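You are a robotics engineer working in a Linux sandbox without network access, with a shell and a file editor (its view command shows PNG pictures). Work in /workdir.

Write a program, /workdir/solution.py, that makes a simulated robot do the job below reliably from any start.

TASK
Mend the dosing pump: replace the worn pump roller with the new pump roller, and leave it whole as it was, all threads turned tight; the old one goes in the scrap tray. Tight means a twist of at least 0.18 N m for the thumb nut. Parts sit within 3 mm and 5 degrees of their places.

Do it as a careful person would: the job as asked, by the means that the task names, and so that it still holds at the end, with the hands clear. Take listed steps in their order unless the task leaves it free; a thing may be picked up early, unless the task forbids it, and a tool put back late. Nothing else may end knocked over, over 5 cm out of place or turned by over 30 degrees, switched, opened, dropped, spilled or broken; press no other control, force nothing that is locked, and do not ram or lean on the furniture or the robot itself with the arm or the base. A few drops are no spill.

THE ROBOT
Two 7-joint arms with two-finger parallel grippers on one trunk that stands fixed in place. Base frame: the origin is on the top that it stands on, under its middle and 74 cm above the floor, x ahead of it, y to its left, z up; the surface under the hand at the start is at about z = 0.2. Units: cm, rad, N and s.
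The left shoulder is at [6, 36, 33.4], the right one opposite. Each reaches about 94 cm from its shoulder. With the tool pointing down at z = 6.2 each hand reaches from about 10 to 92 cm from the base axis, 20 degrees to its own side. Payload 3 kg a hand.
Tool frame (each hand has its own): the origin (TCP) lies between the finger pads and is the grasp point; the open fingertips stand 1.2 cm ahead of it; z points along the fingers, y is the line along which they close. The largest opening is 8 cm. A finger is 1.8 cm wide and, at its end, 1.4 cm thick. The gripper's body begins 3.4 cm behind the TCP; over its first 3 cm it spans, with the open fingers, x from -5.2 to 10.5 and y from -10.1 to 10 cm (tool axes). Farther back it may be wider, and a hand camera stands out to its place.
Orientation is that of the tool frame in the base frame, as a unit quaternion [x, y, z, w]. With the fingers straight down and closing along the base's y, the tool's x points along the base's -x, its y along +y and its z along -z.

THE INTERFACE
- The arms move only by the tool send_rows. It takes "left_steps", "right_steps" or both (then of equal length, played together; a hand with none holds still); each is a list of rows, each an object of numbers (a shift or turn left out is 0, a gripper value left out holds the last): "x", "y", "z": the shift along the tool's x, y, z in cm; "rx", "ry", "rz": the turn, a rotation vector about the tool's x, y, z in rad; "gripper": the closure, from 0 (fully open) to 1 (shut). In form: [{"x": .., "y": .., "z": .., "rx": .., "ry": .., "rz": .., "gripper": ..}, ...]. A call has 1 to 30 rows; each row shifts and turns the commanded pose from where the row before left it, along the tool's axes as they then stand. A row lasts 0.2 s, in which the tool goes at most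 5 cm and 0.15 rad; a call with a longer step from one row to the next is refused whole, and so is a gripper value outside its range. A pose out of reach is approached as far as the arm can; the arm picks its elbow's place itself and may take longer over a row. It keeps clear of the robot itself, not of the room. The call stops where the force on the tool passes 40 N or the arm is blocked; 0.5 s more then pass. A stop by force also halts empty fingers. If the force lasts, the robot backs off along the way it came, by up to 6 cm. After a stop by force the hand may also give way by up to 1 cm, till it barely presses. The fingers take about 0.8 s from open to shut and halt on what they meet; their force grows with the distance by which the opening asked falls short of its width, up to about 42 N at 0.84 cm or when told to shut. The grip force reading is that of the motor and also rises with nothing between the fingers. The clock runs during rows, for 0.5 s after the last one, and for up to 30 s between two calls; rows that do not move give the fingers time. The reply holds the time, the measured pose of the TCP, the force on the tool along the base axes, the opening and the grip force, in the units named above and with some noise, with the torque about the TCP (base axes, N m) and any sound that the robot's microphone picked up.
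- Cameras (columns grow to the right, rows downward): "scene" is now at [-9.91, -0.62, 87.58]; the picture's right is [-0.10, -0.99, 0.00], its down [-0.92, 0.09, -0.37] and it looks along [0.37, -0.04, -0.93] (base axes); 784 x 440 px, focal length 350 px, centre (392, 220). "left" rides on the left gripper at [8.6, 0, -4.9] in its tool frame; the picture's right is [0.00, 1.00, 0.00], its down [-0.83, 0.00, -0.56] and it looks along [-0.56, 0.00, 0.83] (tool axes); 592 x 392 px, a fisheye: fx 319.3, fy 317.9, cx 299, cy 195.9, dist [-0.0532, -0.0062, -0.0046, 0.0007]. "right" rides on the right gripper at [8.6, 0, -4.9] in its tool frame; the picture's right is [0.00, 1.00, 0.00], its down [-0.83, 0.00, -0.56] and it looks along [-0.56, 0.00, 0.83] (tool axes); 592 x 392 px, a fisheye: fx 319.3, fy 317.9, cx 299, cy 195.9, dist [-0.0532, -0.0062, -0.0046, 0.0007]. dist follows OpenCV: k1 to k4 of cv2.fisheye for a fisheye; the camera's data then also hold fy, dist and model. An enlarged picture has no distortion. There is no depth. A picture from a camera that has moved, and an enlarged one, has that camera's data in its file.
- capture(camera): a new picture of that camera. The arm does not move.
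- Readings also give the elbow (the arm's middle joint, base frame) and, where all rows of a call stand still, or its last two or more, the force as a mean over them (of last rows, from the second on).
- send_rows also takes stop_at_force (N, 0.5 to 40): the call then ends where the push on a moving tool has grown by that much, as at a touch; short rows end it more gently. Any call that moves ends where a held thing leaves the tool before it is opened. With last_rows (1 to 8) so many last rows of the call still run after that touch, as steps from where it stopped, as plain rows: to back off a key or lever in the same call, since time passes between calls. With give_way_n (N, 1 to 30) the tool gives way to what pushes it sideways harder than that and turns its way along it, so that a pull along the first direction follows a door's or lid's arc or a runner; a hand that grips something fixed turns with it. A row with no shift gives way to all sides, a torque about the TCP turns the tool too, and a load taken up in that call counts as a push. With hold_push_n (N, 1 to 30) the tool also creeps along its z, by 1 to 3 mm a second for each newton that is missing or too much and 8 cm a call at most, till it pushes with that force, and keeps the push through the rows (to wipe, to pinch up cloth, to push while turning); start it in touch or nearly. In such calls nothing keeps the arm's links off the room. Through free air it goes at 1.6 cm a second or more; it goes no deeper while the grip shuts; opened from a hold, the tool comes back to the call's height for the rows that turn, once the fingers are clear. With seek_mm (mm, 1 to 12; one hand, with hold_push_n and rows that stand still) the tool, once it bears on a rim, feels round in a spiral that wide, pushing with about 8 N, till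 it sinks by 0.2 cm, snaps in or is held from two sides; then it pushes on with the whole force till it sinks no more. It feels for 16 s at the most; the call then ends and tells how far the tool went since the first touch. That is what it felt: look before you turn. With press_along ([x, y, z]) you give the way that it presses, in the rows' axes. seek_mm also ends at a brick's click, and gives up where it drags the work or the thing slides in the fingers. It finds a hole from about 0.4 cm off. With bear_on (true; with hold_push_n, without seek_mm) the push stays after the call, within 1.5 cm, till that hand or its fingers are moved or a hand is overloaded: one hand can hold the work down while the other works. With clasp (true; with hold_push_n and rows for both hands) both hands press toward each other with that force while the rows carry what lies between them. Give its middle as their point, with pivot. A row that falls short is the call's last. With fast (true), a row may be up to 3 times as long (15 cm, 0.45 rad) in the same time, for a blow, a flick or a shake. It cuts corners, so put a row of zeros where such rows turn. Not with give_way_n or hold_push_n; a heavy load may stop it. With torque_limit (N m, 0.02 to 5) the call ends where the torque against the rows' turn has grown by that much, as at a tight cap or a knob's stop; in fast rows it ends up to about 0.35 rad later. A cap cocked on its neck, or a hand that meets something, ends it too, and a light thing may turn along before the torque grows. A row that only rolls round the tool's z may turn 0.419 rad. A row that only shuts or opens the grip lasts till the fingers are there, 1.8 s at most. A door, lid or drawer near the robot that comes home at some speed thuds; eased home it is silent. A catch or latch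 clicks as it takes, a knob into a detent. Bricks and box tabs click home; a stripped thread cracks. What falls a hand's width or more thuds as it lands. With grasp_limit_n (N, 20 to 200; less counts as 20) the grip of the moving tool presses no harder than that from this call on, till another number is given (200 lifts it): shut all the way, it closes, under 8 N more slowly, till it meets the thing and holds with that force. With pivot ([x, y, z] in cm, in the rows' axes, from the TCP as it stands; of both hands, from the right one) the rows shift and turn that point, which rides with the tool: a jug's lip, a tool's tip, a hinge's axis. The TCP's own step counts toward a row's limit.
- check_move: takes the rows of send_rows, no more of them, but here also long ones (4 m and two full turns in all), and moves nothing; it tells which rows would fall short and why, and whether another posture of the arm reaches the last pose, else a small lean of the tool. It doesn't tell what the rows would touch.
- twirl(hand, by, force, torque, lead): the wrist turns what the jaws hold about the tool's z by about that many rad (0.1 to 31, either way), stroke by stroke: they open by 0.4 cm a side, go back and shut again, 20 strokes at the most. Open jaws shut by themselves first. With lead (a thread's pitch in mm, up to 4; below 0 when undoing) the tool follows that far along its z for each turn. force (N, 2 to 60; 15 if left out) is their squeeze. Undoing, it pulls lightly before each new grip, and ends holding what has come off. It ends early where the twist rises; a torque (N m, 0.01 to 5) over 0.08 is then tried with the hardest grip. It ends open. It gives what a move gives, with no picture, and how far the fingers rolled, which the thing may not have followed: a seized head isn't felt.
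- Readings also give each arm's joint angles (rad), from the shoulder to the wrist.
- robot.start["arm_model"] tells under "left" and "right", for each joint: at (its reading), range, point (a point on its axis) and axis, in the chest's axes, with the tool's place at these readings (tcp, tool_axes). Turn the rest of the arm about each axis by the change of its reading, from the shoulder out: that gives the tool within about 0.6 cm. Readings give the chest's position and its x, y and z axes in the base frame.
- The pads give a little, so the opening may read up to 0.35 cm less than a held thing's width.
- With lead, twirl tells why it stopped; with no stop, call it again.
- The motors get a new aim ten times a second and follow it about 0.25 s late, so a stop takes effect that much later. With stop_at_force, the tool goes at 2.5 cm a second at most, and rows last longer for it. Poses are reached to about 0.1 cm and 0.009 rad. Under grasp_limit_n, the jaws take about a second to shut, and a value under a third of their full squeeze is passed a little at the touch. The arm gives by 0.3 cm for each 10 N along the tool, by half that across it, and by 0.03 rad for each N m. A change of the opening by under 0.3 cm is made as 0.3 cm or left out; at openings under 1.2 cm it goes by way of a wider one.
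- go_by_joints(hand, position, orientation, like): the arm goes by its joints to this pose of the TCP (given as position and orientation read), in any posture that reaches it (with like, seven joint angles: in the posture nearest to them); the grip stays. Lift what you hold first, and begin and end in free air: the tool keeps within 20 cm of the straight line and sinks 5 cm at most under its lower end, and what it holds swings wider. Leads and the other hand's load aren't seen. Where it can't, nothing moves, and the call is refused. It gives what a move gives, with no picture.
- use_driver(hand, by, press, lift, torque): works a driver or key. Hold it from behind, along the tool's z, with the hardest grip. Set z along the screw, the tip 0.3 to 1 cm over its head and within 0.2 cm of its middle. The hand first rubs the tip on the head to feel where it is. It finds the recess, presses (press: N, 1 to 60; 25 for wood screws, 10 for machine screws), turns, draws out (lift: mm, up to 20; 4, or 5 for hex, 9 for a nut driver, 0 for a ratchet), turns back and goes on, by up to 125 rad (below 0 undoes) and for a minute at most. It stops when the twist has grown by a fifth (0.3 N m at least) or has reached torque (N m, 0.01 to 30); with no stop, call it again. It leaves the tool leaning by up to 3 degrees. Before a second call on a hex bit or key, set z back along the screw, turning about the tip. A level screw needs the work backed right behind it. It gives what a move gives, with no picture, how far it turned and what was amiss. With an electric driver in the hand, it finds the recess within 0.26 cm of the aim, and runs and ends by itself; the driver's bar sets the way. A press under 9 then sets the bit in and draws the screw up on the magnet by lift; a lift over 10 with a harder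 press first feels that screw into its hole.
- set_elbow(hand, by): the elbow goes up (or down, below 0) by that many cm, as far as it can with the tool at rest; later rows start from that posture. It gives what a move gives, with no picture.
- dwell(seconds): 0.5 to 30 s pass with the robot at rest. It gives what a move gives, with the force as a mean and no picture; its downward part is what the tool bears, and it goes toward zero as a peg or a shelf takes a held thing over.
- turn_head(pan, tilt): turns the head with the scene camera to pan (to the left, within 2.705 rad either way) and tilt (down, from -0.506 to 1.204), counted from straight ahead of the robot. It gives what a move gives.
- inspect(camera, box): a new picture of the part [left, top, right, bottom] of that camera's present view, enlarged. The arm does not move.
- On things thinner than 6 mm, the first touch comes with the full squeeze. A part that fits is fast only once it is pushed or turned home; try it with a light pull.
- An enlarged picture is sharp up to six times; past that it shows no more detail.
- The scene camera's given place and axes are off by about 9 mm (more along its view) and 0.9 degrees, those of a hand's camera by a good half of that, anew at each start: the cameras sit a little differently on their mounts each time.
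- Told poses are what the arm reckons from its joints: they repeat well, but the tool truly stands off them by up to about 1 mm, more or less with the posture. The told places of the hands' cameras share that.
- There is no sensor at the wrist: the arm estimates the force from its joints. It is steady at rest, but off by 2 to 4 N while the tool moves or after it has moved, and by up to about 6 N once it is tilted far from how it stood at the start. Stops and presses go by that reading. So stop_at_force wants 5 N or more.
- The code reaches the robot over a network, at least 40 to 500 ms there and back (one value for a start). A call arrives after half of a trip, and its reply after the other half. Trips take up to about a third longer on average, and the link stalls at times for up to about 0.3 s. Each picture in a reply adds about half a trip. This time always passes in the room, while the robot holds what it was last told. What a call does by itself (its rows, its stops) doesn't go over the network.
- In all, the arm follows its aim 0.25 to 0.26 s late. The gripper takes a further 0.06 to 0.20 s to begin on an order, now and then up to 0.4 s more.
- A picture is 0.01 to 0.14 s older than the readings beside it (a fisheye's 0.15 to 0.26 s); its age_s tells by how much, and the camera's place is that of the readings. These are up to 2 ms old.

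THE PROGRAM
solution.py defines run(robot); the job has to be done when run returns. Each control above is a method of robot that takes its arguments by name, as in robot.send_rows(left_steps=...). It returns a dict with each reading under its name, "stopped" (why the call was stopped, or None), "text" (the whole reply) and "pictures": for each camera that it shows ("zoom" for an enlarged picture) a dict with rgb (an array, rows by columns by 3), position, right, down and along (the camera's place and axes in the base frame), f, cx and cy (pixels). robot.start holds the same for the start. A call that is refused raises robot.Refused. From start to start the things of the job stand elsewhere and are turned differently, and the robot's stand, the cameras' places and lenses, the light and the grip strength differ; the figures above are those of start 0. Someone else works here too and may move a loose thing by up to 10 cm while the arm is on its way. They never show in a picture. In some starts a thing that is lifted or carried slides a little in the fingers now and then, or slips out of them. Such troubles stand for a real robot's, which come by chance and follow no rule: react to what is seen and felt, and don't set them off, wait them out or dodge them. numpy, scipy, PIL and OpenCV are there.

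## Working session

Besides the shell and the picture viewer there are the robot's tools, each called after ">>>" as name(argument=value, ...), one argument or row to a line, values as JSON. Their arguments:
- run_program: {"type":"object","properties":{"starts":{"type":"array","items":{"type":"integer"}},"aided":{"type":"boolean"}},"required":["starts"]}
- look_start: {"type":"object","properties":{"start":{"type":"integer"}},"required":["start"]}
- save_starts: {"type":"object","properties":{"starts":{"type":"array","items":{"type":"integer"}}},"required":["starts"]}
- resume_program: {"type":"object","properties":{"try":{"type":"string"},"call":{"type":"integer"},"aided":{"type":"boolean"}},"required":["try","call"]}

Start 0 reads:
time_s: 0.0
left_position: [46.7, 48.22, 35.46]
left_orientation: [0.0, 1.0, 0.0, -0.001]
left_ft_force: [-0.1, 0.0, -0.1]
left_moment: [0.04, -0.06, -0.03]
left_width: 7.99
left_grip_force: 0.1
left_joint angles: [-0.304, -0.389, 0.01, 2.419, 0.005, 1.114, -0.297]
left_elbow: [1.9, 34.6, 65.81]
right_position: [59.11, 0.04, 38.45]
right_orientation: [0.001, 1.0, 0.0, 0.0]
right_ft_force: [0.1, -0.2, 0.2]
right_moment: [0.02, 0.0, 0.0]
right_width: 7.99
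right_grip_force: 0.1
right_joint angles: [0.522, 0.264, 0.086, 1.585, -0.023, 1.293, 0.611]
right_elbow: [19.7, -27.29, 61.82]
chest position: [-0.0, 0.01, 33.4]
chest axes: [[1.0, -0.0002, 0.0], [0.0002, 1.0, 0.0], [0.0, 0.0, 1.0]]
head pan, tilt: [-0.101, 1.192]
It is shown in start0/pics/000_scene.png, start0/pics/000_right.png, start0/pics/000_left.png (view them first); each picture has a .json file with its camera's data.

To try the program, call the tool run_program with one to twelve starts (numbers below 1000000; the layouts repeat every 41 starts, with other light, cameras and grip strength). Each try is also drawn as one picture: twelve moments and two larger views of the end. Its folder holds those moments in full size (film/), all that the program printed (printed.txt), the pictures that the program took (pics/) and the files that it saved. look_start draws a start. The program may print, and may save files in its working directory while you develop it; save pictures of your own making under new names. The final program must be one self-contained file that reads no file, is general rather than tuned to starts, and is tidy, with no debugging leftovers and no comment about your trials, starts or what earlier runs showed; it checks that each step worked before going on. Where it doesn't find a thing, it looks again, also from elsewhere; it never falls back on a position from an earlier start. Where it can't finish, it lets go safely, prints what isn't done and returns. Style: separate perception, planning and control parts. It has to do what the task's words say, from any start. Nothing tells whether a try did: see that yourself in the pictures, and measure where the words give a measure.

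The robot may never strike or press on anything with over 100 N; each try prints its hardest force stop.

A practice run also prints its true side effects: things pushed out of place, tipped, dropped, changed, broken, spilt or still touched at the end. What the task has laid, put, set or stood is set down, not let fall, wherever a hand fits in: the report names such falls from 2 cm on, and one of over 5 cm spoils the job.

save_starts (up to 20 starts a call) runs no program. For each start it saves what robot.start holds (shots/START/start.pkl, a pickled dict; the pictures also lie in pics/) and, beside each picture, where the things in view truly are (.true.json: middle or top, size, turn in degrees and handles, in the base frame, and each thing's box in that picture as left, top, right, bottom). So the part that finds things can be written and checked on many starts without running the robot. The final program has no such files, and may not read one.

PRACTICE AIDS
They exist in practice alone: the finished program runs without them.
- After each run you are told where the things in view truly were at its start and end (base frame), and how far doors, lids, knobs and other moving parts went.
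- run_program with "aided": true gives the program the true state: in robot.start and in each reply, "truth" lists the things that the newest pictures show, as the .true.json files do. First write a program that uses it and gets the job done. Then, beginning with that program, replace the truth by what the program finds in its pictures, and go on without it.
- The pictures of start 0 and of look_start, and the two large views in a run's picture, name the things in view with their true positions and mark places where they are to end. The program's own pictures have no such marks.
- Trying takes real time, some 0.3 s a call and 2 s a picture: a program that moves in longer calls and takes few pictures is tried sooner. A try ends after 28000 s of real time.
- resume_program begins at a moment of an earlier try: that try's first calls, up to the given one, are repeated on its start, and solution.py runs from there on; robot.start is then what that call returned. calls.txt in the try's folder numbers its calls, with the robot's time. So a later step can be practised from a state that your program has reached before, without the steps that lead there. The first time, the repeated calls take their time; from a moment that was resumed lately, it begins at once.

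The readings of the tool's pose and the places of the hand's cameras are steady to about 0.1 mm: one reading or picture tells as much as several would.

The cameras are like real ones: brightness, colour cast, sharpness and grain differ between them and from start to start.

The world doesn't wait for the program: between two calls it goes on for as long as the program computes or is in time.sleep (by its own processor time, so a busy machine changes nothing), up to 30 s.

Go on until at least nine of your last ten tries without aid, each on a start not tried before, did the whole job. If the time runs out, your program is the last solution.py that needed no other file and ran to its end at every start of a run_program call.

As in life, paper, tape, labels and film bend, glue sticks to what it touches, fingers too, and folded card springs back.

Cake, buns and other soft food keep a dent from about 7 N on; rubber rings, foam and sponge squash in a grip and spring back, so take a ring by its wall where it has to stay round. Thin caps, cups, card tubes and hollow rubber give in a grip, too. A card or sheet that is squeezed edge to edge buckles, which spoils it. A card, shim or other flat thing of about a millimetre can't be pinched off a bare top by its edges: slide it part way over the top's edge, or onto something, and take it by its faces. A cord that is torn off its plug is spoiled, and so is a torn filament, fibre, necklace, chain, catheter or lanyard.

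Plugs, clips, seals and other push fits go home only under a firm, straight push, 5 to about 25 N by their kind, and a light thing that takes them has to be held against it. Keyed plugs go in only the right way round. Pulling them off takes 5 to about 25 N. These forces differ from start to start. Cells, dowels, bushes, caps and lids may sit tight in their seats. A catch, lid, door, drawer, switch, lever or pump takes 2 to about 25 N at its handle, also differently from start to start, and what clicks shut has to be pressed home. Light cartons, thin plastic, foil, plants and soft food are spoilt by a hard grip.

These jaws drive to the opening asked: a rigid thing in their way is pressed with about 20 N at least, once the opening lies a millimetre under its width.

```bash
cd /workdir && ls -laR . | head -50 && cat start0/pics/*.json; nproc; free -g; python3 -c "import cv2, scipy, numpy; print(cv2.__version__, scipy.__version__, numpy.__version__)"; pip list 2>/dev/null
```

```text
.:
total 16
drwxr-xr-x  4 agent agent 4096 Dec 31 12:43 .
drwxr-xr-x 22 root  root  4096 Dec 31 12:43 ..
drwxr-xr-x  2 agent agent 4096 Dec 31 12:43 pics
drwxr-xr-x  3 agent agent 4096 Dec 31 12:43 start0

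./pics:
total 8
drwxr-xr-x 2 agent agent 4096 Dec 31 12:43 .
drwxr-xr-x 4 agent agent 4096 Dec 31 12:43 ..

./start0:
total 12
drwxr-xr-x 3 agent agent 4096 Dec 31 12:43 .
drwxr-xr-x 4 agent agent 4096 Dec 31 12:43 ..
drwxr-xr-x 2 agent agent 4096 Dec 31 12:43 pics

./start0/pics:
total 1420
drwxr-xr-x 2 agent agent   4096 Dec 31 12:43 .
drwxr-xr-x 3 agent agent   4096 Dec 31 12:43 ..
-rw-r--r-- 1 agent agent    271 Jan  1  1970 000_left.json
-rw-r--r-- 1 agent agent 384793 Jan  1  1970 000_left.png
-rw-r--r-- 1 agent agent    270 Jan  1  1970 000_right.json
-rw-r--r-- 1 agent agent 370257 Jan  1  1970 000_right.png
-rw-r--r-- 1 agent agent    194 Jan  1  1970 000_scene.json
-rw-r--r-- 1 agent agent 675370 Jan  1  1970 000_scene.png
{"position": [37.99, 48.2, 40.26], "right": [-0.0002, 1.0, -0.0011], "down": [0.8271, 0.0008, 0.5619], "along": [0.5619, -0.0008, -0.8271], "f": 319.3, "cx": 299.0, "cy": 195.9, "fy": 317.9, "dist": [-0.0532, -0.0062, -0.0046, 0.0007], "model": "fisheye", "age_s": 0.168}{"position": [50.47, 0.12, 43.36], "right": [-0.0002, 1.0, -0.0004], "down": [0.8265, 0.0004, 0.5628], "along": [0.5628, -0.0002, -0.8265], "f": 319.3, "cx": 299.0, "cy": 195.9, "fy": 317.9, "dist": [-0.0532, -0.0062, -0.0046, 0.0007], "model": "fisheye", "age_s": 0.19}{"position": [-9.91, -0.62, 87.58], "right": [-0.101, -0.9949, 0.0], "down": [-0.9243, 0.0938, -0.3699], "along": [0.368, -0.0373, -0.9291], "f": 350.3, "cx": 392.0, "cy": 220.0, "age_s": 0.108}2
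               total        used        free      shared  buff/cache   available
Mem:               3           0           3           0           0           3
Swap:              0           0           0
4.12.0 1.16.1 2.3.5
```

View /workdir/start0/pics/000_scene.png

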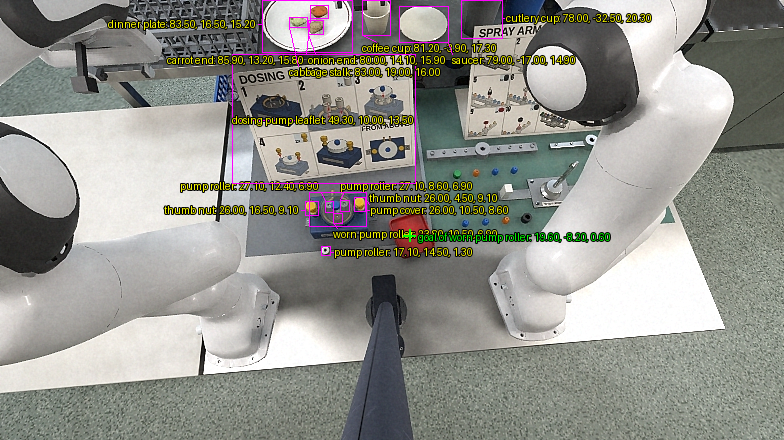

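View /workdir/start0/pics/000_right.png

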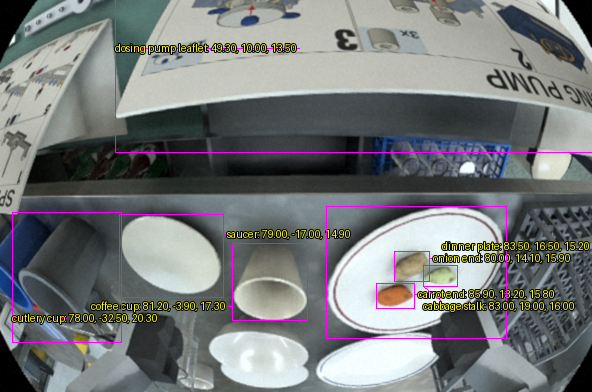

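View /workdir/start0/pics/000_left.png

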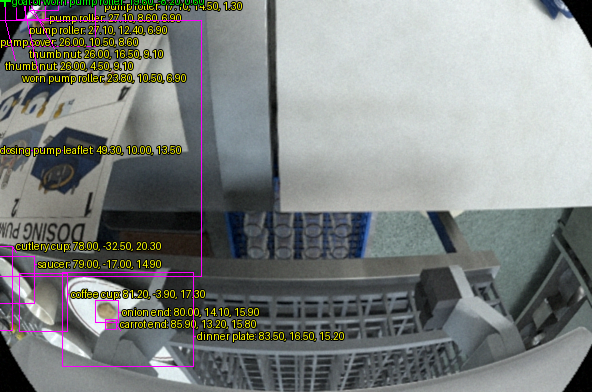

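>>> save_starts(
  starts=[0,1,2,3,4,5,6,7,8,9,10,11,12,13,14,15,16,17,18,19],
)

```text
shots/0: start.pkl, pics/000_scene.true.json, pics/000_right.true.json, pics/000_left.true.json
shots/1: start.pkl, pics/000_scene.true.json, pics/000_right.true.json, pics/000_left.true.json
shots/2: start.pkl, pics/000_scene.true.json, pics/000_right.true.json, pics/000_left.true.json
shots/3: start.pkl, pics/000_scene.true.json, pics/000_right.true.json, pics/000_left.true.json
shots/4: start.pkl, pics/000_scene.true.json, pics/000_right.true.json, pics/000_left.true.json
shots/5: start.pkl, pics/000_scene.true.json, pics/000_right.true.json, pics/000_left.true.json
shots/6: start.pkl, pics/000_scene.true.json, pics/000_right.true.json, pics/000_left.true.json
shots/7: start.pkl, pics/000_scene.true.json, pics/000_right.true.json, pics/000_left.true.json
shots/8: start.pkl, pics/000_scene.true.json, pics/000_right.true.json, pics/000_left.true.json
shots/9: start.pkl, pics/000_scene.true.json, pics/000_right.true.json, pics/000_left.true.json
shots/10: start.pkl, pics/000_scene.true.json, pics/000_right.true.json, pics/000_left.true.json
shots/11: start.pkl, pics/000_scene.true.json, pics/000_right.true.json, pics/000_left.true.json
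shots/12: start.pkl, pics/000_scene.true.json, pics/000_right.true.json, pics/000_left.true.json
shots/13: start.pkl, pics/000_scene.true.json, pics/000_right.true.json, pics/000_left.true.json
shots/14: start.pkl, pics/000_scene.true.json, pics/000_right.true.json, pics/000_left.true.json
shots/15: start.pkl, pics/000_scene.true.json, pics/000_right.true.json, pics/000_left.true.json
shots/16: start.pkl, pics/000_scene.true.json, pics/000_right.true.json, pics/000_left.true.json
shots/17: start.pkl, pics/000_scene.true.json, pics/000_right.true.json, pics/000_left.true.json
shots/18: start.pkl, pics/000_scene.true.json, pics/000_right.true.json, pics/000_left.true.json
shots/19: start.pkl, pics/000_scene.true.json, pics/000_right.true.json, pics/000_left.true.json
```

```bash
cd /workdir && ls shots/0 shots/0/pics; cat shots/0/pics/000_scene.true.json; echo; python3 -c "
import pickle
d=pickle.load(open('shots/0/start.pkl','rb'))
for k,v in d.items():
    if k=='pictures':
        for c,p in v.items(): print(c,{a:(b if a!='rgb' else b.shape) for a,b in p.items()})
    else: print(k,repr(v))
"
```

```text
shots/0:
pics
start.pkl

shots/0/pics:
000_left.json
000_left.png
000_left.true.json
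000_right.json
000_right.png
000_right.true.json
000_scene.json
000_scene.png
000_scene.true.json
{"time_s": 0.0, "things": [{"name": "pump roller", "centre": [17.1, 14.5, 1.3], "size": [2.0, 1.9, 2.2], "yaw": 62.0, "tilt": 10, "foot_top_z": [-0.1, 2.6], "box": [321, 246, 330, 255]}, {"name": "pump roller", "centre": [27.1, 8.6, 6.9], "size": [2.0, 1.9, 2.2], "yaw": -90.0, "tilt": 0, "foot_top_z": [5.8, 8.0], "box": [340, 200, 349, 211]}, {"name": "pump roller", "centre": [27.1, 12.4, 6.9], "size": [2.0, 1.9, 2.2], "yaw": -90.0, "tilt": 0, "foot_top_z": [5.8, 8.0], "box": [325, 201, 333, 212]}, {"name": "pump cover", "centre": [26.0, 10.5, 8.6], "size": [14.4, 8.7, 3.6], "yaw": -90.0, "tilt": 0, "foot_top_z": [6.8, 10.4], "box": [309, 192, 366, 226]}, {"name": "thumb nut", "centre": [26.0, 16.5, 9.1], "size": [2.6, 2.6, 3.6], "yaw": -90.0, "tilt": 0, "foot_top_z": [7.3, 10.9], "box": [305, 201, 318, 215]}, {"name": "thumb nut", "centre": [26.0, 4.5, 9.1], "size": [2.6, 2.6, 3.6], "yaw": -90.0, "tilt": 0, "foot_top_z": [7.3, 10.9], "box": [354, 197, 365, 211]}, {"name": "worn pump roller", "centre": [23.8, 10.5, 6.9], "size": [2.0, 1.9, 2.2], "yaw": -90.0, "tilt": 0, "foot_top_z": [5.8, 8.0], "box": [333, 213, 342, 223]}, {"name": "doser scrap", "top": [19.6, -8.2, 0.6], "size": [8.9, 10.4], "yaw": -76.0}, {"name": "coffee cup", "centre": [81.2, -3.9, 17.3], "size": [9.9, 8.0, 6.7], "yaw": -20.0, "tilt": 0, "foot_top_z": [14.0, 20.7], "box": [362, 0, 390, 35]}, {"name": "dosing pump leaflet", "centre": [49.3, 10.0, 13.5], "size": [42.0, 19.3, 26.5], "yaw": -87.0, "tilt": 0, "foot_top_z": [0.2, 26.7], "box": [232, 54, 415, 183]}, {"name": "onion end", "centre": [80.0, 14.1, 15.9], "size": [5.5, 3.4, 2.2], "yaw": -70.0, "tilt": 9, "foot_top_z": [14.3, 17.5], "box": [308, 20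, 323, 34]}, {"name": "saucer", "centre": [79.0, -17.0, 14.9], "size": [14.0, 14.0, 1.7], "yaw": -90.0, "tilt": 0, "foot_top_z": [14.0, 15.7], "box": [399, 6, 448, 42]}, {"name": "carrot end", "centre": [85.9, 13.2, 15.8], "size": [5.5, 3.4, 2.2], "yaw": -79.0, "tilt": 15, "foot_top_z": [13.9, 17.7], "box": [310, 5, 328, 18]}, {"name": "dinner plate", "centre": [83.5, 16.5, 15.2], "size": [26.0, 25.6, 2.4], "yaw": -50.0, "tilt": 0, "foot_top_z": [14.0, 16.4], "box": [262, 0, 352, 52]}, {"name": "cabbage stalk", "centre": [83.0, 19.0, 16.0], "size": [5.5, 3.4, 2.2], "yaw": -90.0, "tilt": 5, "foot_top_z": [14.7, 17.3], "box": [289, 17, 307, 27]}, {"name": "cutlery cup", "centre": [78.0, -32.5, 20.3], "size": [10.4, 10.4, 12.5], "yaw": -90.0, "tilt": 0, "foot_top_z": [14.0, 26.5], "box": [461, 0, 502, 38]}]}
stopped None
text 'time_s: 0.0\nleft_position: [46.7, 48.22, 35.46]\nleft_orientation: [0.0, 1.0, 0.0, -0.001]\nleft_ft_force: [-0.1, 0.0, -0.1]\nleft_moment: [0.04, -0.06, -0.03]\nleft_width: 7.99\nleft_grip_force: 0.1\nleft_joint angles: [-0.304, -0.389, 0.01, 2.419, 0.005, 1.114, -0.297]\nleft_elbow: [1.9, 34.6, 65.81]\nright_position: [59.11, 0.04, 38.45]\nright_orientation: [0.001, 1.0, 0.0, 0.0]\nright_ft_force: [0.1, -0.2, 0.2]\nright_moment: [0.02, 0.0, 0.0]\nright_width: 7.99\nright_grip_force: 0.1\nright_joint angles: [0.522, 0.264, 0.086, 1.585, -0.023, 1.293, 0.611]\nright_elbow: [19.7, -27.29, 61.82]\nchest position: [-0.0, 0.01, 33.4]\nchest axes: [[1.0, -0.0002, 0.0], [0.0002, 1.0, 0.0], [0.0, 0.0, 1.0]]\nhead pan, tilt: [-0.101, 1.192]'
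time_s 0.0
left_position [46.7, 48.22, 35.46]
left_orientation [0.0, 1.0, 0.0, -0.001]
left_ft_force [-0.1, 0.0, -0.1]
left_moment [0.04, -0.06, -0.03]
left_width 7.99
left_grip_force 0.1
left_joint angles [-0.304, -0.389, 0.01, 2.419, 0.005, 1.114, -0.297]
left_elbow [1.9, 34.6, 65.81]
right_position [59.11, 0.04, 38.45]
right_orientation [0.001, 1.0, 0.0, 0.0]
right_ft_force [0.1, -0.2, 0.2]
right_moment [0.02, 0.0, 0.0]
right_width 7.99
right_grip_force 0.1
right_joint angles [0.522, 0.264, 0.086, 1.585, -0.023, 1.293, 0.611]
right_elbow [19.7, -27.29, 61.82]
chest position [-0.0, 0.01, 33.4]
chest axes [[1.0, -0.0002, 0.0], [0.0002, 1.0, 0.0], [0.0, 0.0, 1.0]]
head pan, tilt [-0.101, 1.192]
scene {'position': array([-9.91, -0.62, 87.58]), 'right': array([-0.101 , -0.9949,  0.    ]), 'down': array([-0.9243,  0.0938, -0.3699]), 'along': array([ 0.368 , -0.0373, -0.9291]), 'f': 350.3, 'cx': 392.0, 'cy': 220.0, 'age_s': 0.108, 'rgb': (440, 784, 3)}
right {'position': array([50.47,  0.12, 43.36]), 'right': array([-2.e-04,  1.e+00, -4.e-04]), 'down': array([8.265e-01, 4.000e-04, 5.628e-01]), 'along': array([ 5.628e-01, -2.000e-04, -8.265e-01]), 'f': 319.3, 'cx': 299.0, 'cy': 195.9, 'fy': 317.9, 'dist': array([-0.0532, -0.0062, -0.0046,  0.0007]), 'model': 'fisheye', 'age_s': 0.19, 'rgb': (392, 592, 3)}
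left {'position': array([37.99, 48.2 , 40.26]), 'right': array([-2.0e-04,  1.0e+00, -1.1e-03]), 'down': array([8.271e-01, 8.000e-04, 5.619e-01]), 'along': array([ 5.619e-01, -8.000e-04, -8.271e-01]), 'f': 319.3, 'cx': 299.0, 'cy': 195.9, 'fy': 317.9, 'dist': array([-0.0532, -0.0062, -0.0046,  0.0007]), 'model': 'fisheye', 'age_s': 0.168, 'rgb': (392, 592, 3)}
arm_model {'left': {'at': [-0.30439, -0.38921, 0.011, 2.4185, 0.00489, 1.11352, -0.29688], 'range': [[-2.86234, 2.86234], [-1.72788, 1.72788], [-2.86234, 2.86234], [0.10472, 3.03687], [-2.86234, 2.86234], [-0.57596, 3.12414], [-3.64774, 2.07694]], 'point': [[6.0, 36.0, 0.0], [6.0, 36.0, 0.0], [-5.44, 32.41, 29.24], [1.87, 34.61, 32.37], [38.31, 45.69, 22.77], [38.31, 45.69, 22.77], [46.71, 48.25, 12.06]], 'axis': [[0.0, 0.0, -1.0], [-0.2997, 0.954, 0.0], [0.362, 0.1137, -0.9252], [-0.2899, 0.9571, 0.0042], [-0.8577, -0.2617, 0.4426], [-0.292, 0.9564, -0.0002], [0.001, 0.0005, 1.0]], 'slides': [False, False, False, False, False, False, False], 'tcp': [46.7, 48.24, 2.06], 'tool_axes': [[-1.0, 0.0005, 0.001], [0.0005, 1.0, -0.0005], [-0.001, -0.0005, -1.0]]}, 'right': {'at': [0.52203, 0.26442, 0.08535, 1.58546, -0.02304, 1.29277, 0.61139], 'range': [[-2.86234, 2.86234], [-1.72788, 1.72788], [-2.86234, 2.86234], [0.10472, 3.03687], [-2.86234, 2.86234], [-0.57596, 3.12414], [-3.64774, 2.07694]], 'point': [[6.0, -36.0, 0.0], [6.0, -36.0, 0.0], [13.16, -31.88, 30.51], [19.68, -27.32, 28.36], [51.9, -5.0, 25.75], [51.9, -5.0, 25.75], [59.11, 0.05, 15.05]], 'axis': [[0.0, 0.0, 1.0], [-0.4986, 0.8668, 0.0], [0.2265, 0.1303, 0.9653], [-0.5681, 0.8227, 0.0223], [0.7878, 0.5514, -0.2745], [-0.5734, 0.8193, 0.0], [0.0, 0.0, -1.0]], 'slides': [False, False, False, False, False, False, False], 'tcp': [59.11, 0.05, 5.05], 'tool_axes':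 [[-1.0, 0.0007, 0.0], [0.0007, 1.0, 0.0], [0.0, 0.0, -1.0]]}}
```

>>> save_starts(
  starts=[20,21,22,23,24,25,26,27,28,29],
)

```text
shots/20: start.pkl, pics/000_scene.true.json, pics/000_right.true.json, pics/000_left.true.json
shots/21: start.pkl, pics/000_scene.true.json, pics/000_right.true.json, pics/000_left.true.json
shots/22: start.pkl, pics/000_scene.true.json, pics/000_right.true.json, pics/000_left.true.json
shots/23: start.pkl, pics/000_scene.true.json, pics/000_right.true.json, pics/000_left.true.json
shots/24: start.pkl, pics/000_scene.true.json, pics/000_right.true.json, pics/000_left.true.json
shots/25: start.pkl, pics/000_scene.true.json, pics/000_right.true.json, pics/000_left.true.json
shots/26: start.pkl, pics/000_scene.true.json, pics/000_right.true.json, pics/000_left.true.json
shots/27: start.pkl, pics/000_scene.true.json, pics/000_right.true.json, pics/000_left.true.json
shots/28: start.pkl, pics/000_scene.true.json, pics/000_right.true.json, pics/000_left.true.json
shots/29: start.pkl, pics/000_scene.true.json, pics/000_right.true.json, pics/000_left.true.json
```

```bash
cd /workdir && mkdir -p dev && cat > dev/summ.py <<'E'
import json,pickle,sys
for s in range(30):
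    d=pickle.load(open(f'shots/{s}/start.pkl','rb'))
    t=json.load(open(f'shots/{s}/pics/000_scene.true.json'))['things']
    print('---',s,'L',d['left_position'],'R',d['right_position'],'head',d['head pan, tilt'],'cam',d['pictures']['scene']['position'], d['chest position'])
    for x in t:
        if any(k in x['name'] for k in ('pump','nut','scrap')):
            print('   ',x['name'],x.get('centre',x.get('top')),x['size'],x['yaw'],x.get('tilt'),x.get('foot_top_z'))
    print('    others:',[x['name'] for x in t if not any(k in x['name'] for k in ('pump','nut','scrap'))])
E
python3 dev/summ.py | head -150
python3 -c "
from PIL import Image
for k in range(5):
    im=Image.new('RGB',(784*2,440*3))
    for i in range(6):
        im.paste(Image.open(f'shots/{k*6+i}/pics/000_scene.png'),(784*(i%2),440*(i//2)))
    im.save(f'dev/m{k}.png')
"
```

```text
--- 0 L [46.7, 48.22, 35.46] R [59.11, 0.04, 38.45] head [-0.101, 1.192] cam [-9.91 -0.62 87.58] [-0.0, 0.01, 33.4]
    pump roller [17.1, 14.5, 1.3] [2.0, 1.9, 2.2] 62.0 10 [-0.1, 2.6]
    pump roller [27.1, 8.6, 6.9] [2.0, 1.9, 2.2] -90.0 0 [5.8, 8.0]
    pump roller [27.1, 12.4, 6.9] [2.0, 1.9, 2.2] -90.0 0 [5.8, 8.0]
    pump cover [26.0, 10.5, 8.6] [14.4, 8.7, 3.6] -90.0 0 [6.8, 10.4]
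    thumb nut [26.0, 16.5, 9.1] [2.6, 2.6, 3.6] -90.0 0 [7.3, 10.9]
    thumb nut [26.0, 4.5, 9.1] [2.6, 2.6, 3.6] -90.0 0 [7.3, 10.9]
    worn pump roller [23.8, 10.5, 6.9] [2.0, 1.9, 2.2] -90.0 0 [5.8, 8.0]
    doser scrap [19.6, -8.2, 0.6] [8.9, 10.4] -76.0 None None
    dosing pump leaflet [49.3, 10.0, 13.5] [42.0, 19.3, 26.5] -87.0 0 [0.2, 26.7]
    others: ['coffee cup', 'onion end', 'saucer', 'carrot end', 'dinner plate', 'cabbage stalk', 'cutlery cup']
--- 1 L [32.09, 41.28, 34.43] R [55.52, 7.46, 32.05] head [0.344, 1.138] cam [-9.8   2.22 87.92] [-0.0, -0.0, 33.4]
    pump roller [24.2, 32.2, 1.3] [2.0, 1.9, 2.2] 28.0 0 [0.2, 2.4]
    pump roller [32.1, 13.6, 6.9] [2.0, 1.9, 2.2] -90.0 0 [5.8, 8.0]
    pump roller [32.1, 17.4, 6.9] [2.0, 1.9, 2.2] -90.0 0 [5.8, 8.0]
    pump cover [31.0, 15.5, 8.6] [14.4, 8.7, 3.6] -90.0 0 [6.8, 10.4]
    thumb nut [31.0, 21.5, 9.1] [2.6, 2.6, 3.6] -90.0 0 [7.3, 10.9]
    thumb nut [31.0, 9.5, 9.1] [2.6, 2.6, 3.6] -90.0 0 [7.3, 10.9]
    worn pump roller [28.8, 15.5, 6.9] [2.0, 1.9, 2.2] -90.0 0 [5.8, 8.0]
    doser scrap [28.6, -1.5, 0.6] [8.9, 10.4] -103.0 None None
    dosing pump leaflet [52.8, 17.7, 13.5] [42.0, 19.3, 26.5] -98.0 0 [0.2, 26.7]
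    scrap tray [28.6, -1.5, 1.3] [9.5, 11.0, 2.2] -103.0 0 [0.2, 2.4]
    others: ['coffee cup', 'onion end', 'saucer', 'dinner plate', 'cabbage stalk', 'carrot end']
--- 2 L [36.83, 56.21, 28.42] R [47.68, 8.95, 38.29] head [0.965, 1.201] cam [-12.55   4.98  87.52] [-0.01, -0.0, 33.39]
    pump roller [29.8, 37.4, 1.3] [2.0, 1.9, 2.2] 43.0 0 [0.2, 2.4]
    pump roller [32.1, 13.6, 6.9] [2.0, 1.9, 2.2] -90.0 0 [5.8, 8.0]
    pump roller [32.1, 17.4, 6.9] [2.0, 1.9, 2.2] -90.0 0 [5.8, 8.0]
    pump cover [31.0, 15.5, 8.6] [14.4, 8.7, 3.6] -90.0 0 [6.8, 10.4]
    thumb nut [31.0, 21.5, 9.1] [2.6, 2.6, 3.6] -90.0 0 [7.3, 10.9]
    thumb nut [31.0, 9.5, 9.1] [2.6, 2.6, 3.6] -90.0 0 [7.3, 10.9]
    worn pump roller [28.8, 15.5, 6.9] [2.0, 1.9, 2.2] -90.0 0 [5.8, 8.0]
    doser scrap [12.3, 18.1, 0.4] [8.9, 10.4] -84.0 None None
    dosing pump leaflet [54.0, 25.4, 13.5] [42.0, 19.3, 26.5] -96.0 0 [0.2, 26.7]
    others: ['coffee cup', 'onion end']
--- 3 L [45.7, 49.21, 30.71] R [58.38, -0.61, 39.01] head [-0.195, 1.199] cam [-10.06  -1.17  87.52] [-0.0, -0.01, 33.41]
    pump roller [17.6, 21.2, 1.1] [2.0, 1.9, 2.2] 18.0 0 [0.0, 2.2]
    pump roller [32.1, 8.6, 6.9] [2.0, 1.9, 2.2] -90.0 0 [5.8, 8.0]
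    pump roller [32.1, 12.4, 6.9] [2.0, 1.9, 2.2] -90.0 0 [5.8, 8.0]
    pump cover [31.0, 10.5, 8.6] [14.4, 8.7, 3.6] -90.0 0 [6.8, 10.4]
    thumb nut [31.0, 16.5, 9.1] [2.6, 2.6, 3.6] -90.0 0 [7.3, 10.9]
    thumb nut [31.0, 4.5, 9.1] [2.6, 2.6, 3.6] -90.0 0 [7.3, 10.9]
    worn pump roller [28.8, 10.5, 6.9] [2.0, 1.9, 2.2] -90.0 0 [5.8, 8.0]
    doser scrap [33.1, -9.8, 0.6] [8.9, 10.4] -58.0 None None
    dosing pump leaflet [57.6, 18.4, 13.5] [42.0, 19.3, 26.5] -89.0 0 [0.2, 26.7]
    others: ['coffee cup', 'onion end', 'saucer', 'dinner plate', 'carrot end', 'cabbage stalk', 'cutlery cup']
--- 4 L [33.19, 45.38, 32.33] R [48.38, 2.99, 32.18] head [1.229, 0.99] cam [-13.41   7.29  88.99] [0.0, 0.01, 33.4]
    pump roller [19.1, 62.6, 1.1] [2.0, 1.9, 2.2] -137.0 0 [0.0, 2.2]
    pump roller [32.1, 43.6, 6.9] [2.0, 1.9, 2.2] -90.0 0 [5.8, 8.0]
    pump roller [32.1, 47.4, 6.9] [2.0, 1.9, 2.2] -90.0 0 [5.8, 8.0]
    pump cover [31.0, 45.5, 8.6] [14.4, 8.7, 3.6] -90.0 0 [6.8, 10.4]
    thumb nut [31.0, 51.5, 9.1] [2.6, 2.6, 3.6] -90.0 0 [7.3, 10.9]
    thumb nut [31.0, 39.5, 9.1] [2.6, 2.6, 3.6] -90.0 0 [7.3, 10.9]
    worn pump roller [28.8, 45.5, 6.9] [2.0, 1.9, 2.2] -90.0 0 [5.8, 8.0]
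    doser scrap [28.3, 26.5, 0.6] [8.9, 10.4] -66.0 None None
    dosing pump leaflet [54.5, 49.1, 13.5] [42.0, 19.3, 26.5] -90.0 0 [0.2, 26.7]
    others: ['wash arm', 'spray arms leaflet', 'wash jet', 'drive jet', 'wash jet', 'flushing cap', 'flushing cap']
--- 5 L [48.48, 0.02, 31.34] R [31.41, -46.7, 33.31] head [-0.831, 0.754] cam [-9.79 -6.8  90.98] [0.01, -0.01, 33.4]
    pump roller [53.7, -31.0, 1.3] [2.0, 1.9, 2.2] -52.0 0 [0.2, 2.4]
    pump roller [55.5, -45.4, 6.9] [2.0, 1.9, 2.2] -45.0 0 [5.8, 8.0]
    pump roller [52.8, -42.8, 6.9] [2.0, 1.9, 2.2] -45.0 0 [5.8, 8.0]
    pump cover [53.4, -44.9, 8.6] [14.4, 8.7, 3.6] -45.0 0 [6.8, 10.4]
    thumb nut [49.2, -40.6, 9.1] [2.6, 2.6, 3.6] -45.0 0 [7.3, 10.9]
    thumb nut [57.6, -49.1, 9.1] [2.6, 2.6, 3.6] -45.0 0 [7.3, 10.9]
    worn pump roller [51.8, -46.4, 6.9] [2.0, 1.9, 2.2] -45.0 0 [5.8, 8.0]
    doser scrap [32.5, -44.7, 0.5] [8.9, 10.4] -57.0 None None
    scrap tray [32.5, -44.7, 1.2] [9.5, 11.0, 2.2] -57.0 1 [0.0, 2.4]
    dosing pump leaflet [68.0, -22.9, 13.5] [42.0, 19.3, 26.5] -42.0 0 [0.2, 26.7]
    others: ['cabbage stalk', 'onion end', 'dinner plate', 'peg rack']
--- 6 L [47.58, 47.42, 33.44] R [48.44, 2.64, 34.04] head [0.089, 1.019] cam [-8.51  0.66 88.76] [0.01, -0.0, 33.41]
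    pump roller [39.5, 9.4, 1.3] [2.0, 1.9, 2.2] -176.0 0 [0.2, 2.4]
    pump roller [32.1, 13.6, 6.9] [2.0, 1.9, 2.2] -90.0 0 [5.8, 8.0]
    pump roller [32.1, 17.4, 6.9] [2.0, 1.9, 2.2] -90.0 0 [5.8, 8.0]
    pump cover [31.0, 15.5, 8.6] [14.4, 8.7, 3.6] -90.0 0 [6.8, 10.4]
    thumb nut [31.0, 21.5, 9.1] [2.6, 2.6, 3.6] -90.0 0 [7.3, 10.9]
    thumb nut [31.0, 9.5, 9.1] [2.6, 2.6, 3.6] -90.0 0 [7.3, 10.9]
    worn pump roller [28.8, 15.5, 6.9] [2.0, 1.9, 2.2] -90.0 0 [5.8, 8.0]
    doser scrap [28.2, -3.9, 0.6] [8.9, 10.4] 7.0 None None
    dosing pump leaflet [59.1, 20.4, 13.5] [42.0, 19.3, 26.5] -94.0 0 [0.2, 26.7]
    scrap tray [28.2, -3.9, 1.3] [9.5, 11.0, 2.2] 7.0 0 [0.2, 2.4]
    others: ['flushing cap', 'coffee cup', 'drive jet', 'flushing cap', 'saucer', 'wash arm']
--- 7 L [50.53, 32.4, 30.41] R [56.95, -9.77, 36.59] head [0.312, 1.227] cam [-10.47   1.78  87.37] [-0.01, -0.01, 33.4]
    pump roller [30.1, -1.3, 1.3] [2.0, 1.9, 2.2] 75.0 0 [0.2, 2.4]
    pump roller [27.1, 8.6, 6.9] [2.0, 1.9, 2.2] -90.0 0 [5.8, 8.0]
    pump roller [27.1, 12.4, 6.9] [2.0, 1.9, 2.2] -90.0 0 [5.8, 8.0]
    pump cover [26.0, 10.5, 8.6] [14.4, 8.7, 3.6] -90.0 0 [6.8, 10.4]
    thumb nut [26.0, 16.5, 9.1] [2.6, 2.6, 3.6] -90.0 0 [7.3, 10.9]
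    thumb nut [26.0, 4.5, 9.1] [2.6, 2.6, 3.6] -90.0 0 [7.3, 10.9]
    worn pump roller [23.8, 10.5, 6.9] [2.0, 1.9, 2.2] -90.0 0 [5.8, 8.0]
    doser scrap [20.0, -9.1, 0.6] [8.9, 10.4] -28.0 None None
    dosing pump leaflet [52.5, 10.4, 13.5] [42.0, 19.3, 26.5] -86.0 0 [0.2, 26.7]
    others: ['coffee cup', 'saucer', 'cutlery cup', 'onion end', 'cabbage stalk', 'dinner plate', 'wine glass']
--- 8 L [44.35, 42.65, 37.26] R [48.54, 1.27, 37.33] head [0.264, 1.084] cam [-9.22  1.82 88.29] [0.0, -0.01, 33.39]
    pump roller [12.2, 19.7, 1.1] [2.0, 1.9, 2.2] -85.0 0 [0.0, 2.2]
    pump roller [27.1, 8.6, 6.9] [2.0, 1.9, 2.2] -90.0 0 [5.8, 8.0]
    pump roller [27.1, 12.4, 6.9] [2.0, 1.9, 2.2] -90.0 0 [5.8, 8.0]
    pump cover [26.0, 10.5, 8.6] [14.4, 8.7, 3.6] -90.0 0 [6.8, 10.4]
    thumb nut [26.0, 16.5, 9.1] [2.6, 2.6, 3.6] -90.0 0 [7.3, 10.9]
    thumb nut [26.0, 4.5, 9.1] [2.6, 2.6, 3.6] -90.0 0 [7.3, 10.9]
    worn pump roller [23.8, 10.5, 6.9] [2.0, 1.9, 2.2] -90.0 0 [5.8, 8.0]
    doser scrap [21.3, -5.9, 0.6] [8.9, 10.4] -119.0 None None
    dosing pump leaflet [51.3, 14.1, 13.5] [42.0, 19.3, 26.5] -97.0 0 [0.2, 26.7]
    others: ['coffee cup', 'onion end', 'saucer', 'dinner plate', 'cabbage stalk', 'carrot end']
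--- 9 L [50.51, 40.17, 38.88] R [54.82, -3.83, 31.35] head [0.037, 1.117] cam [-9.26  0.25 88.05] [0.01, -0.0, 33.39]
    pump roller [40.8, 23.2, 1.3] [2.0, 1.9, 2.2] 138.0 0 [0.2, 2.4]
    pump roller [32.1, 8.6, 6.9] [2.0, 1.9, 2.2] -90.0 0 [5.8, 8.0]
    pump roller [32.1, 12.4, 6.9] [2.0, 1.9, 2.2] -90.0 0 [5.8, 8.0]
    pump cover [31.0, 10.5, 8.6] [14.4, 8.7, 3.6] -90.0 0 [6.8, 10.4]
    thumb nut [31.0, 16.5, 9.1] [2.6, 2.6, 3.6] -90.0 0 [7.3, 10.9]
    thumb nut [31.0, 4.5, 9.1] [2.6, 2.6, 3.6] -90.0 0 [7.3, 10.9]
    worn pump roller [28.8, 10.5, 6.9] [2.0, 1.9, 2.2] -90.0 0 [5.8, 8.0]
    doser scrap [31.4, -11.9, 0.6] [8.9, 10.4] -74.0 None None
    dosing pump leaflet [55.2, 16.2, 13.5] [42.0, 19.3, 26.5] -91.0 0 [0.2, 26.7]
    scrap tray [31.4, -11.9, 1.3] [9.5, 11.0, 2.2] -74.0 0 [0.2, 2.4]
    others: ['coffee cup', 'saucer', 'flushing cap', 'onion end', 'drive jet', 'wash arm']
--- 10 L [51.41, 43.25, 30.62] R [63.19, -2.23, 36.04] head [0.019, 1.094] cam [-9.07  0.14 88.21] [-0.03, -0.01, 33.39]
    pump roller [35.4, 4.8, 1.3] [2.0, 1.9, 2.2] -159.0 0 [0.2, 2.4]
    pump roller [27.1, 8.6, 6.9] [2.0, 1.9, 2.2] -90.0 0 [5.8, 8.0]
    pump roller [27.1, 12.4, 6.9] [2.0, 1.9, 2.2] -90.0 0 [5.8, 8.0]
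    pump cover [26.0, 10.5, 8.6] [14.4, 8.7, 3.6] -90.0 0 [6.8, 10.4]
    thumb nut [26.0, 16.5, 9.1] [2.6, 2.6, 3.6] -90.0 0 [7.3, 10.9]
    thumb nut [26.0, 4.5, 9.1] [2.6, 2.6, 3.6] -90.0 0 [7.3, 10.9]
    worn pump roller [23.8, 10.5, 6.9] [2.0, 1.9, 2.2] -90.0 0 [5.8, 8.0]
    doser scrap [22.1, -8.4, 0.6] [8.9, 10.4] -149.0 None None
    dosing pump leaflet [52.6, 11.8, 13.5] [42.0, 19.3, 26.5] -98.0 0 [0.2, 26.7]
    others: ['coffee cup', 'saucer', 'onion end', 'carrot end', 'dinner plate', 'cabbage stalk', 'cutlery cup']
--- 11 L [38.34, 55.21, 39.03] R [54.43, 6.62, 34.02] head [0.445, 1.25] cam [-10.92   2.42  87.24] [0.0, -0.01, 33.39]
    pump roller [15.9, 25.4, 1.3] [2.0, 1.9, 2.2] -116.0 0 [0.2, 2.4]
    pump roller [22.1, 8.6, 6.9] [2.0, 1.9, 2.2] -90.0 0 [5.8, 8.0]
    pump roller [22.1, 12.4, 6.9] [2.0, 1.9, 2.2] -90.0 0 [5.8, 8.0]
    pump cover [21.0, 10.5, 8.6] [14.4, 8.7, 3.6] -90.0 0 [6.8, 10.4]
    thumb nut [21.0, 16.5, 9.1] [2.6, 2.6, 3.6] -90.0 0 [7.3, 10.9]
    thumb nut [21.0, 4.5, 9.1] [2.6, 2.6, 3.6] -90.0 0 [7.3, 10.9]
    worn pump roller [18.8, 10.5, 6.9] [2.0, 1.9, 2.2] -90.0 0 [5.8, 8.0]
    doser scrap [20.8, -6.9, 0.6] [8.9, 10.4] -117.0 None None
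    dosing pump leaflet [42.4, 15.6, 13.5] [42.0, 19.3, 26.5] -91.0 0 [0.2, 26.7]
    others: ['onion end', 'coffee cup', 'dinner plate', 'cabbage stalk', 'carrot end', 'saucer', 'soup bowl']
--- 12 L [45.11, 49.86, 31.53] R [57.41, 0.81, 30.74] head [0.705, 1.014] cam [-10.25   4.9   88.8 ] [-0.0, 0.01, 33.4]
    pump roller [29.1, 36.8, 1.3] [2.0, 1.9, 2.2] 1.0 0 [0.2, 2.4]
    pump roller [32.1, 13.6, 6.9] [2.0, 1.9, 2.2] -90.0 0 [5.8, 8.0]
    pump roller [32.1, 17.4, 6.9] [2.0, 1.9, 2.2] -90.0 0 [5.8, 8.0]
    pump cover [31.0, 15.5, 8.6] [14.4, 8.7, 3.6] -90.0 0 [6.8, 10.4]
    thumb nut [31.0, 21.5, 9.1] [2.6, 2.6, 3.6] -90.0 0 [7.3, 10.9]
    thumb nut [31.0, 9.5, 9.1] [2.6, 2.6, 3.6] -90.0 0 [7.3, 10.9]
    worn pump roller [28.8, 15.5, 6.9] [2.0, 1.9, 2.2] -90.0 0 [5.8, 8.0]
    doser scrap [29.2, -1.0, 0.6] [8.9, 10.4] -109.0 None None
    dosing pump leaflet [57.5, 18.3, 13.5] [42.0, 19.3, 26.5] -91.0 0 [0.2, 26.7]
    others: ['coffee cup', 'saucer', 'onion end', 'flushing cap', 'cutlery cup', 'dinner plate', 'carrot end']
--- 13 L [41.33, 50.69, 36.67] R [66.93, -2.65, 30.36] head [-0.037, 1.206] cam [-10.01  -0.22  87.49] [0.0, -0.02, 33.4]
    pump roller [15.8, 24.8, 1.1] [2.0, 1.9, 2.2] 79.0 0 [0.0, 2.2]
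    pump roller [27.1, 8.6, 6.9] [2.0, 1.9, 2.2] -90.0 0 [5.8, 8.0]Traceback (most recent call last):
  File "/workdir/dev/summ.py", line 8, in <module>
    print('   ',x['name'],x.get('centre',x.get('top')),x['size'],x['yaw'],x.get('tilt'),x.get('foot_top_z'))
    ~~~~~^^^^^^^^^^^^^^^^^^^^^^^^^^^^^^^^^^^^^^^^^^^^^^^^^^^^^^^^^^^^^^^^^^^^^^^^^^^^^^^^^^^^^^^^^^^^^^^^^^^
BrokenPipeError: [Errno 32] Broken pipe
```

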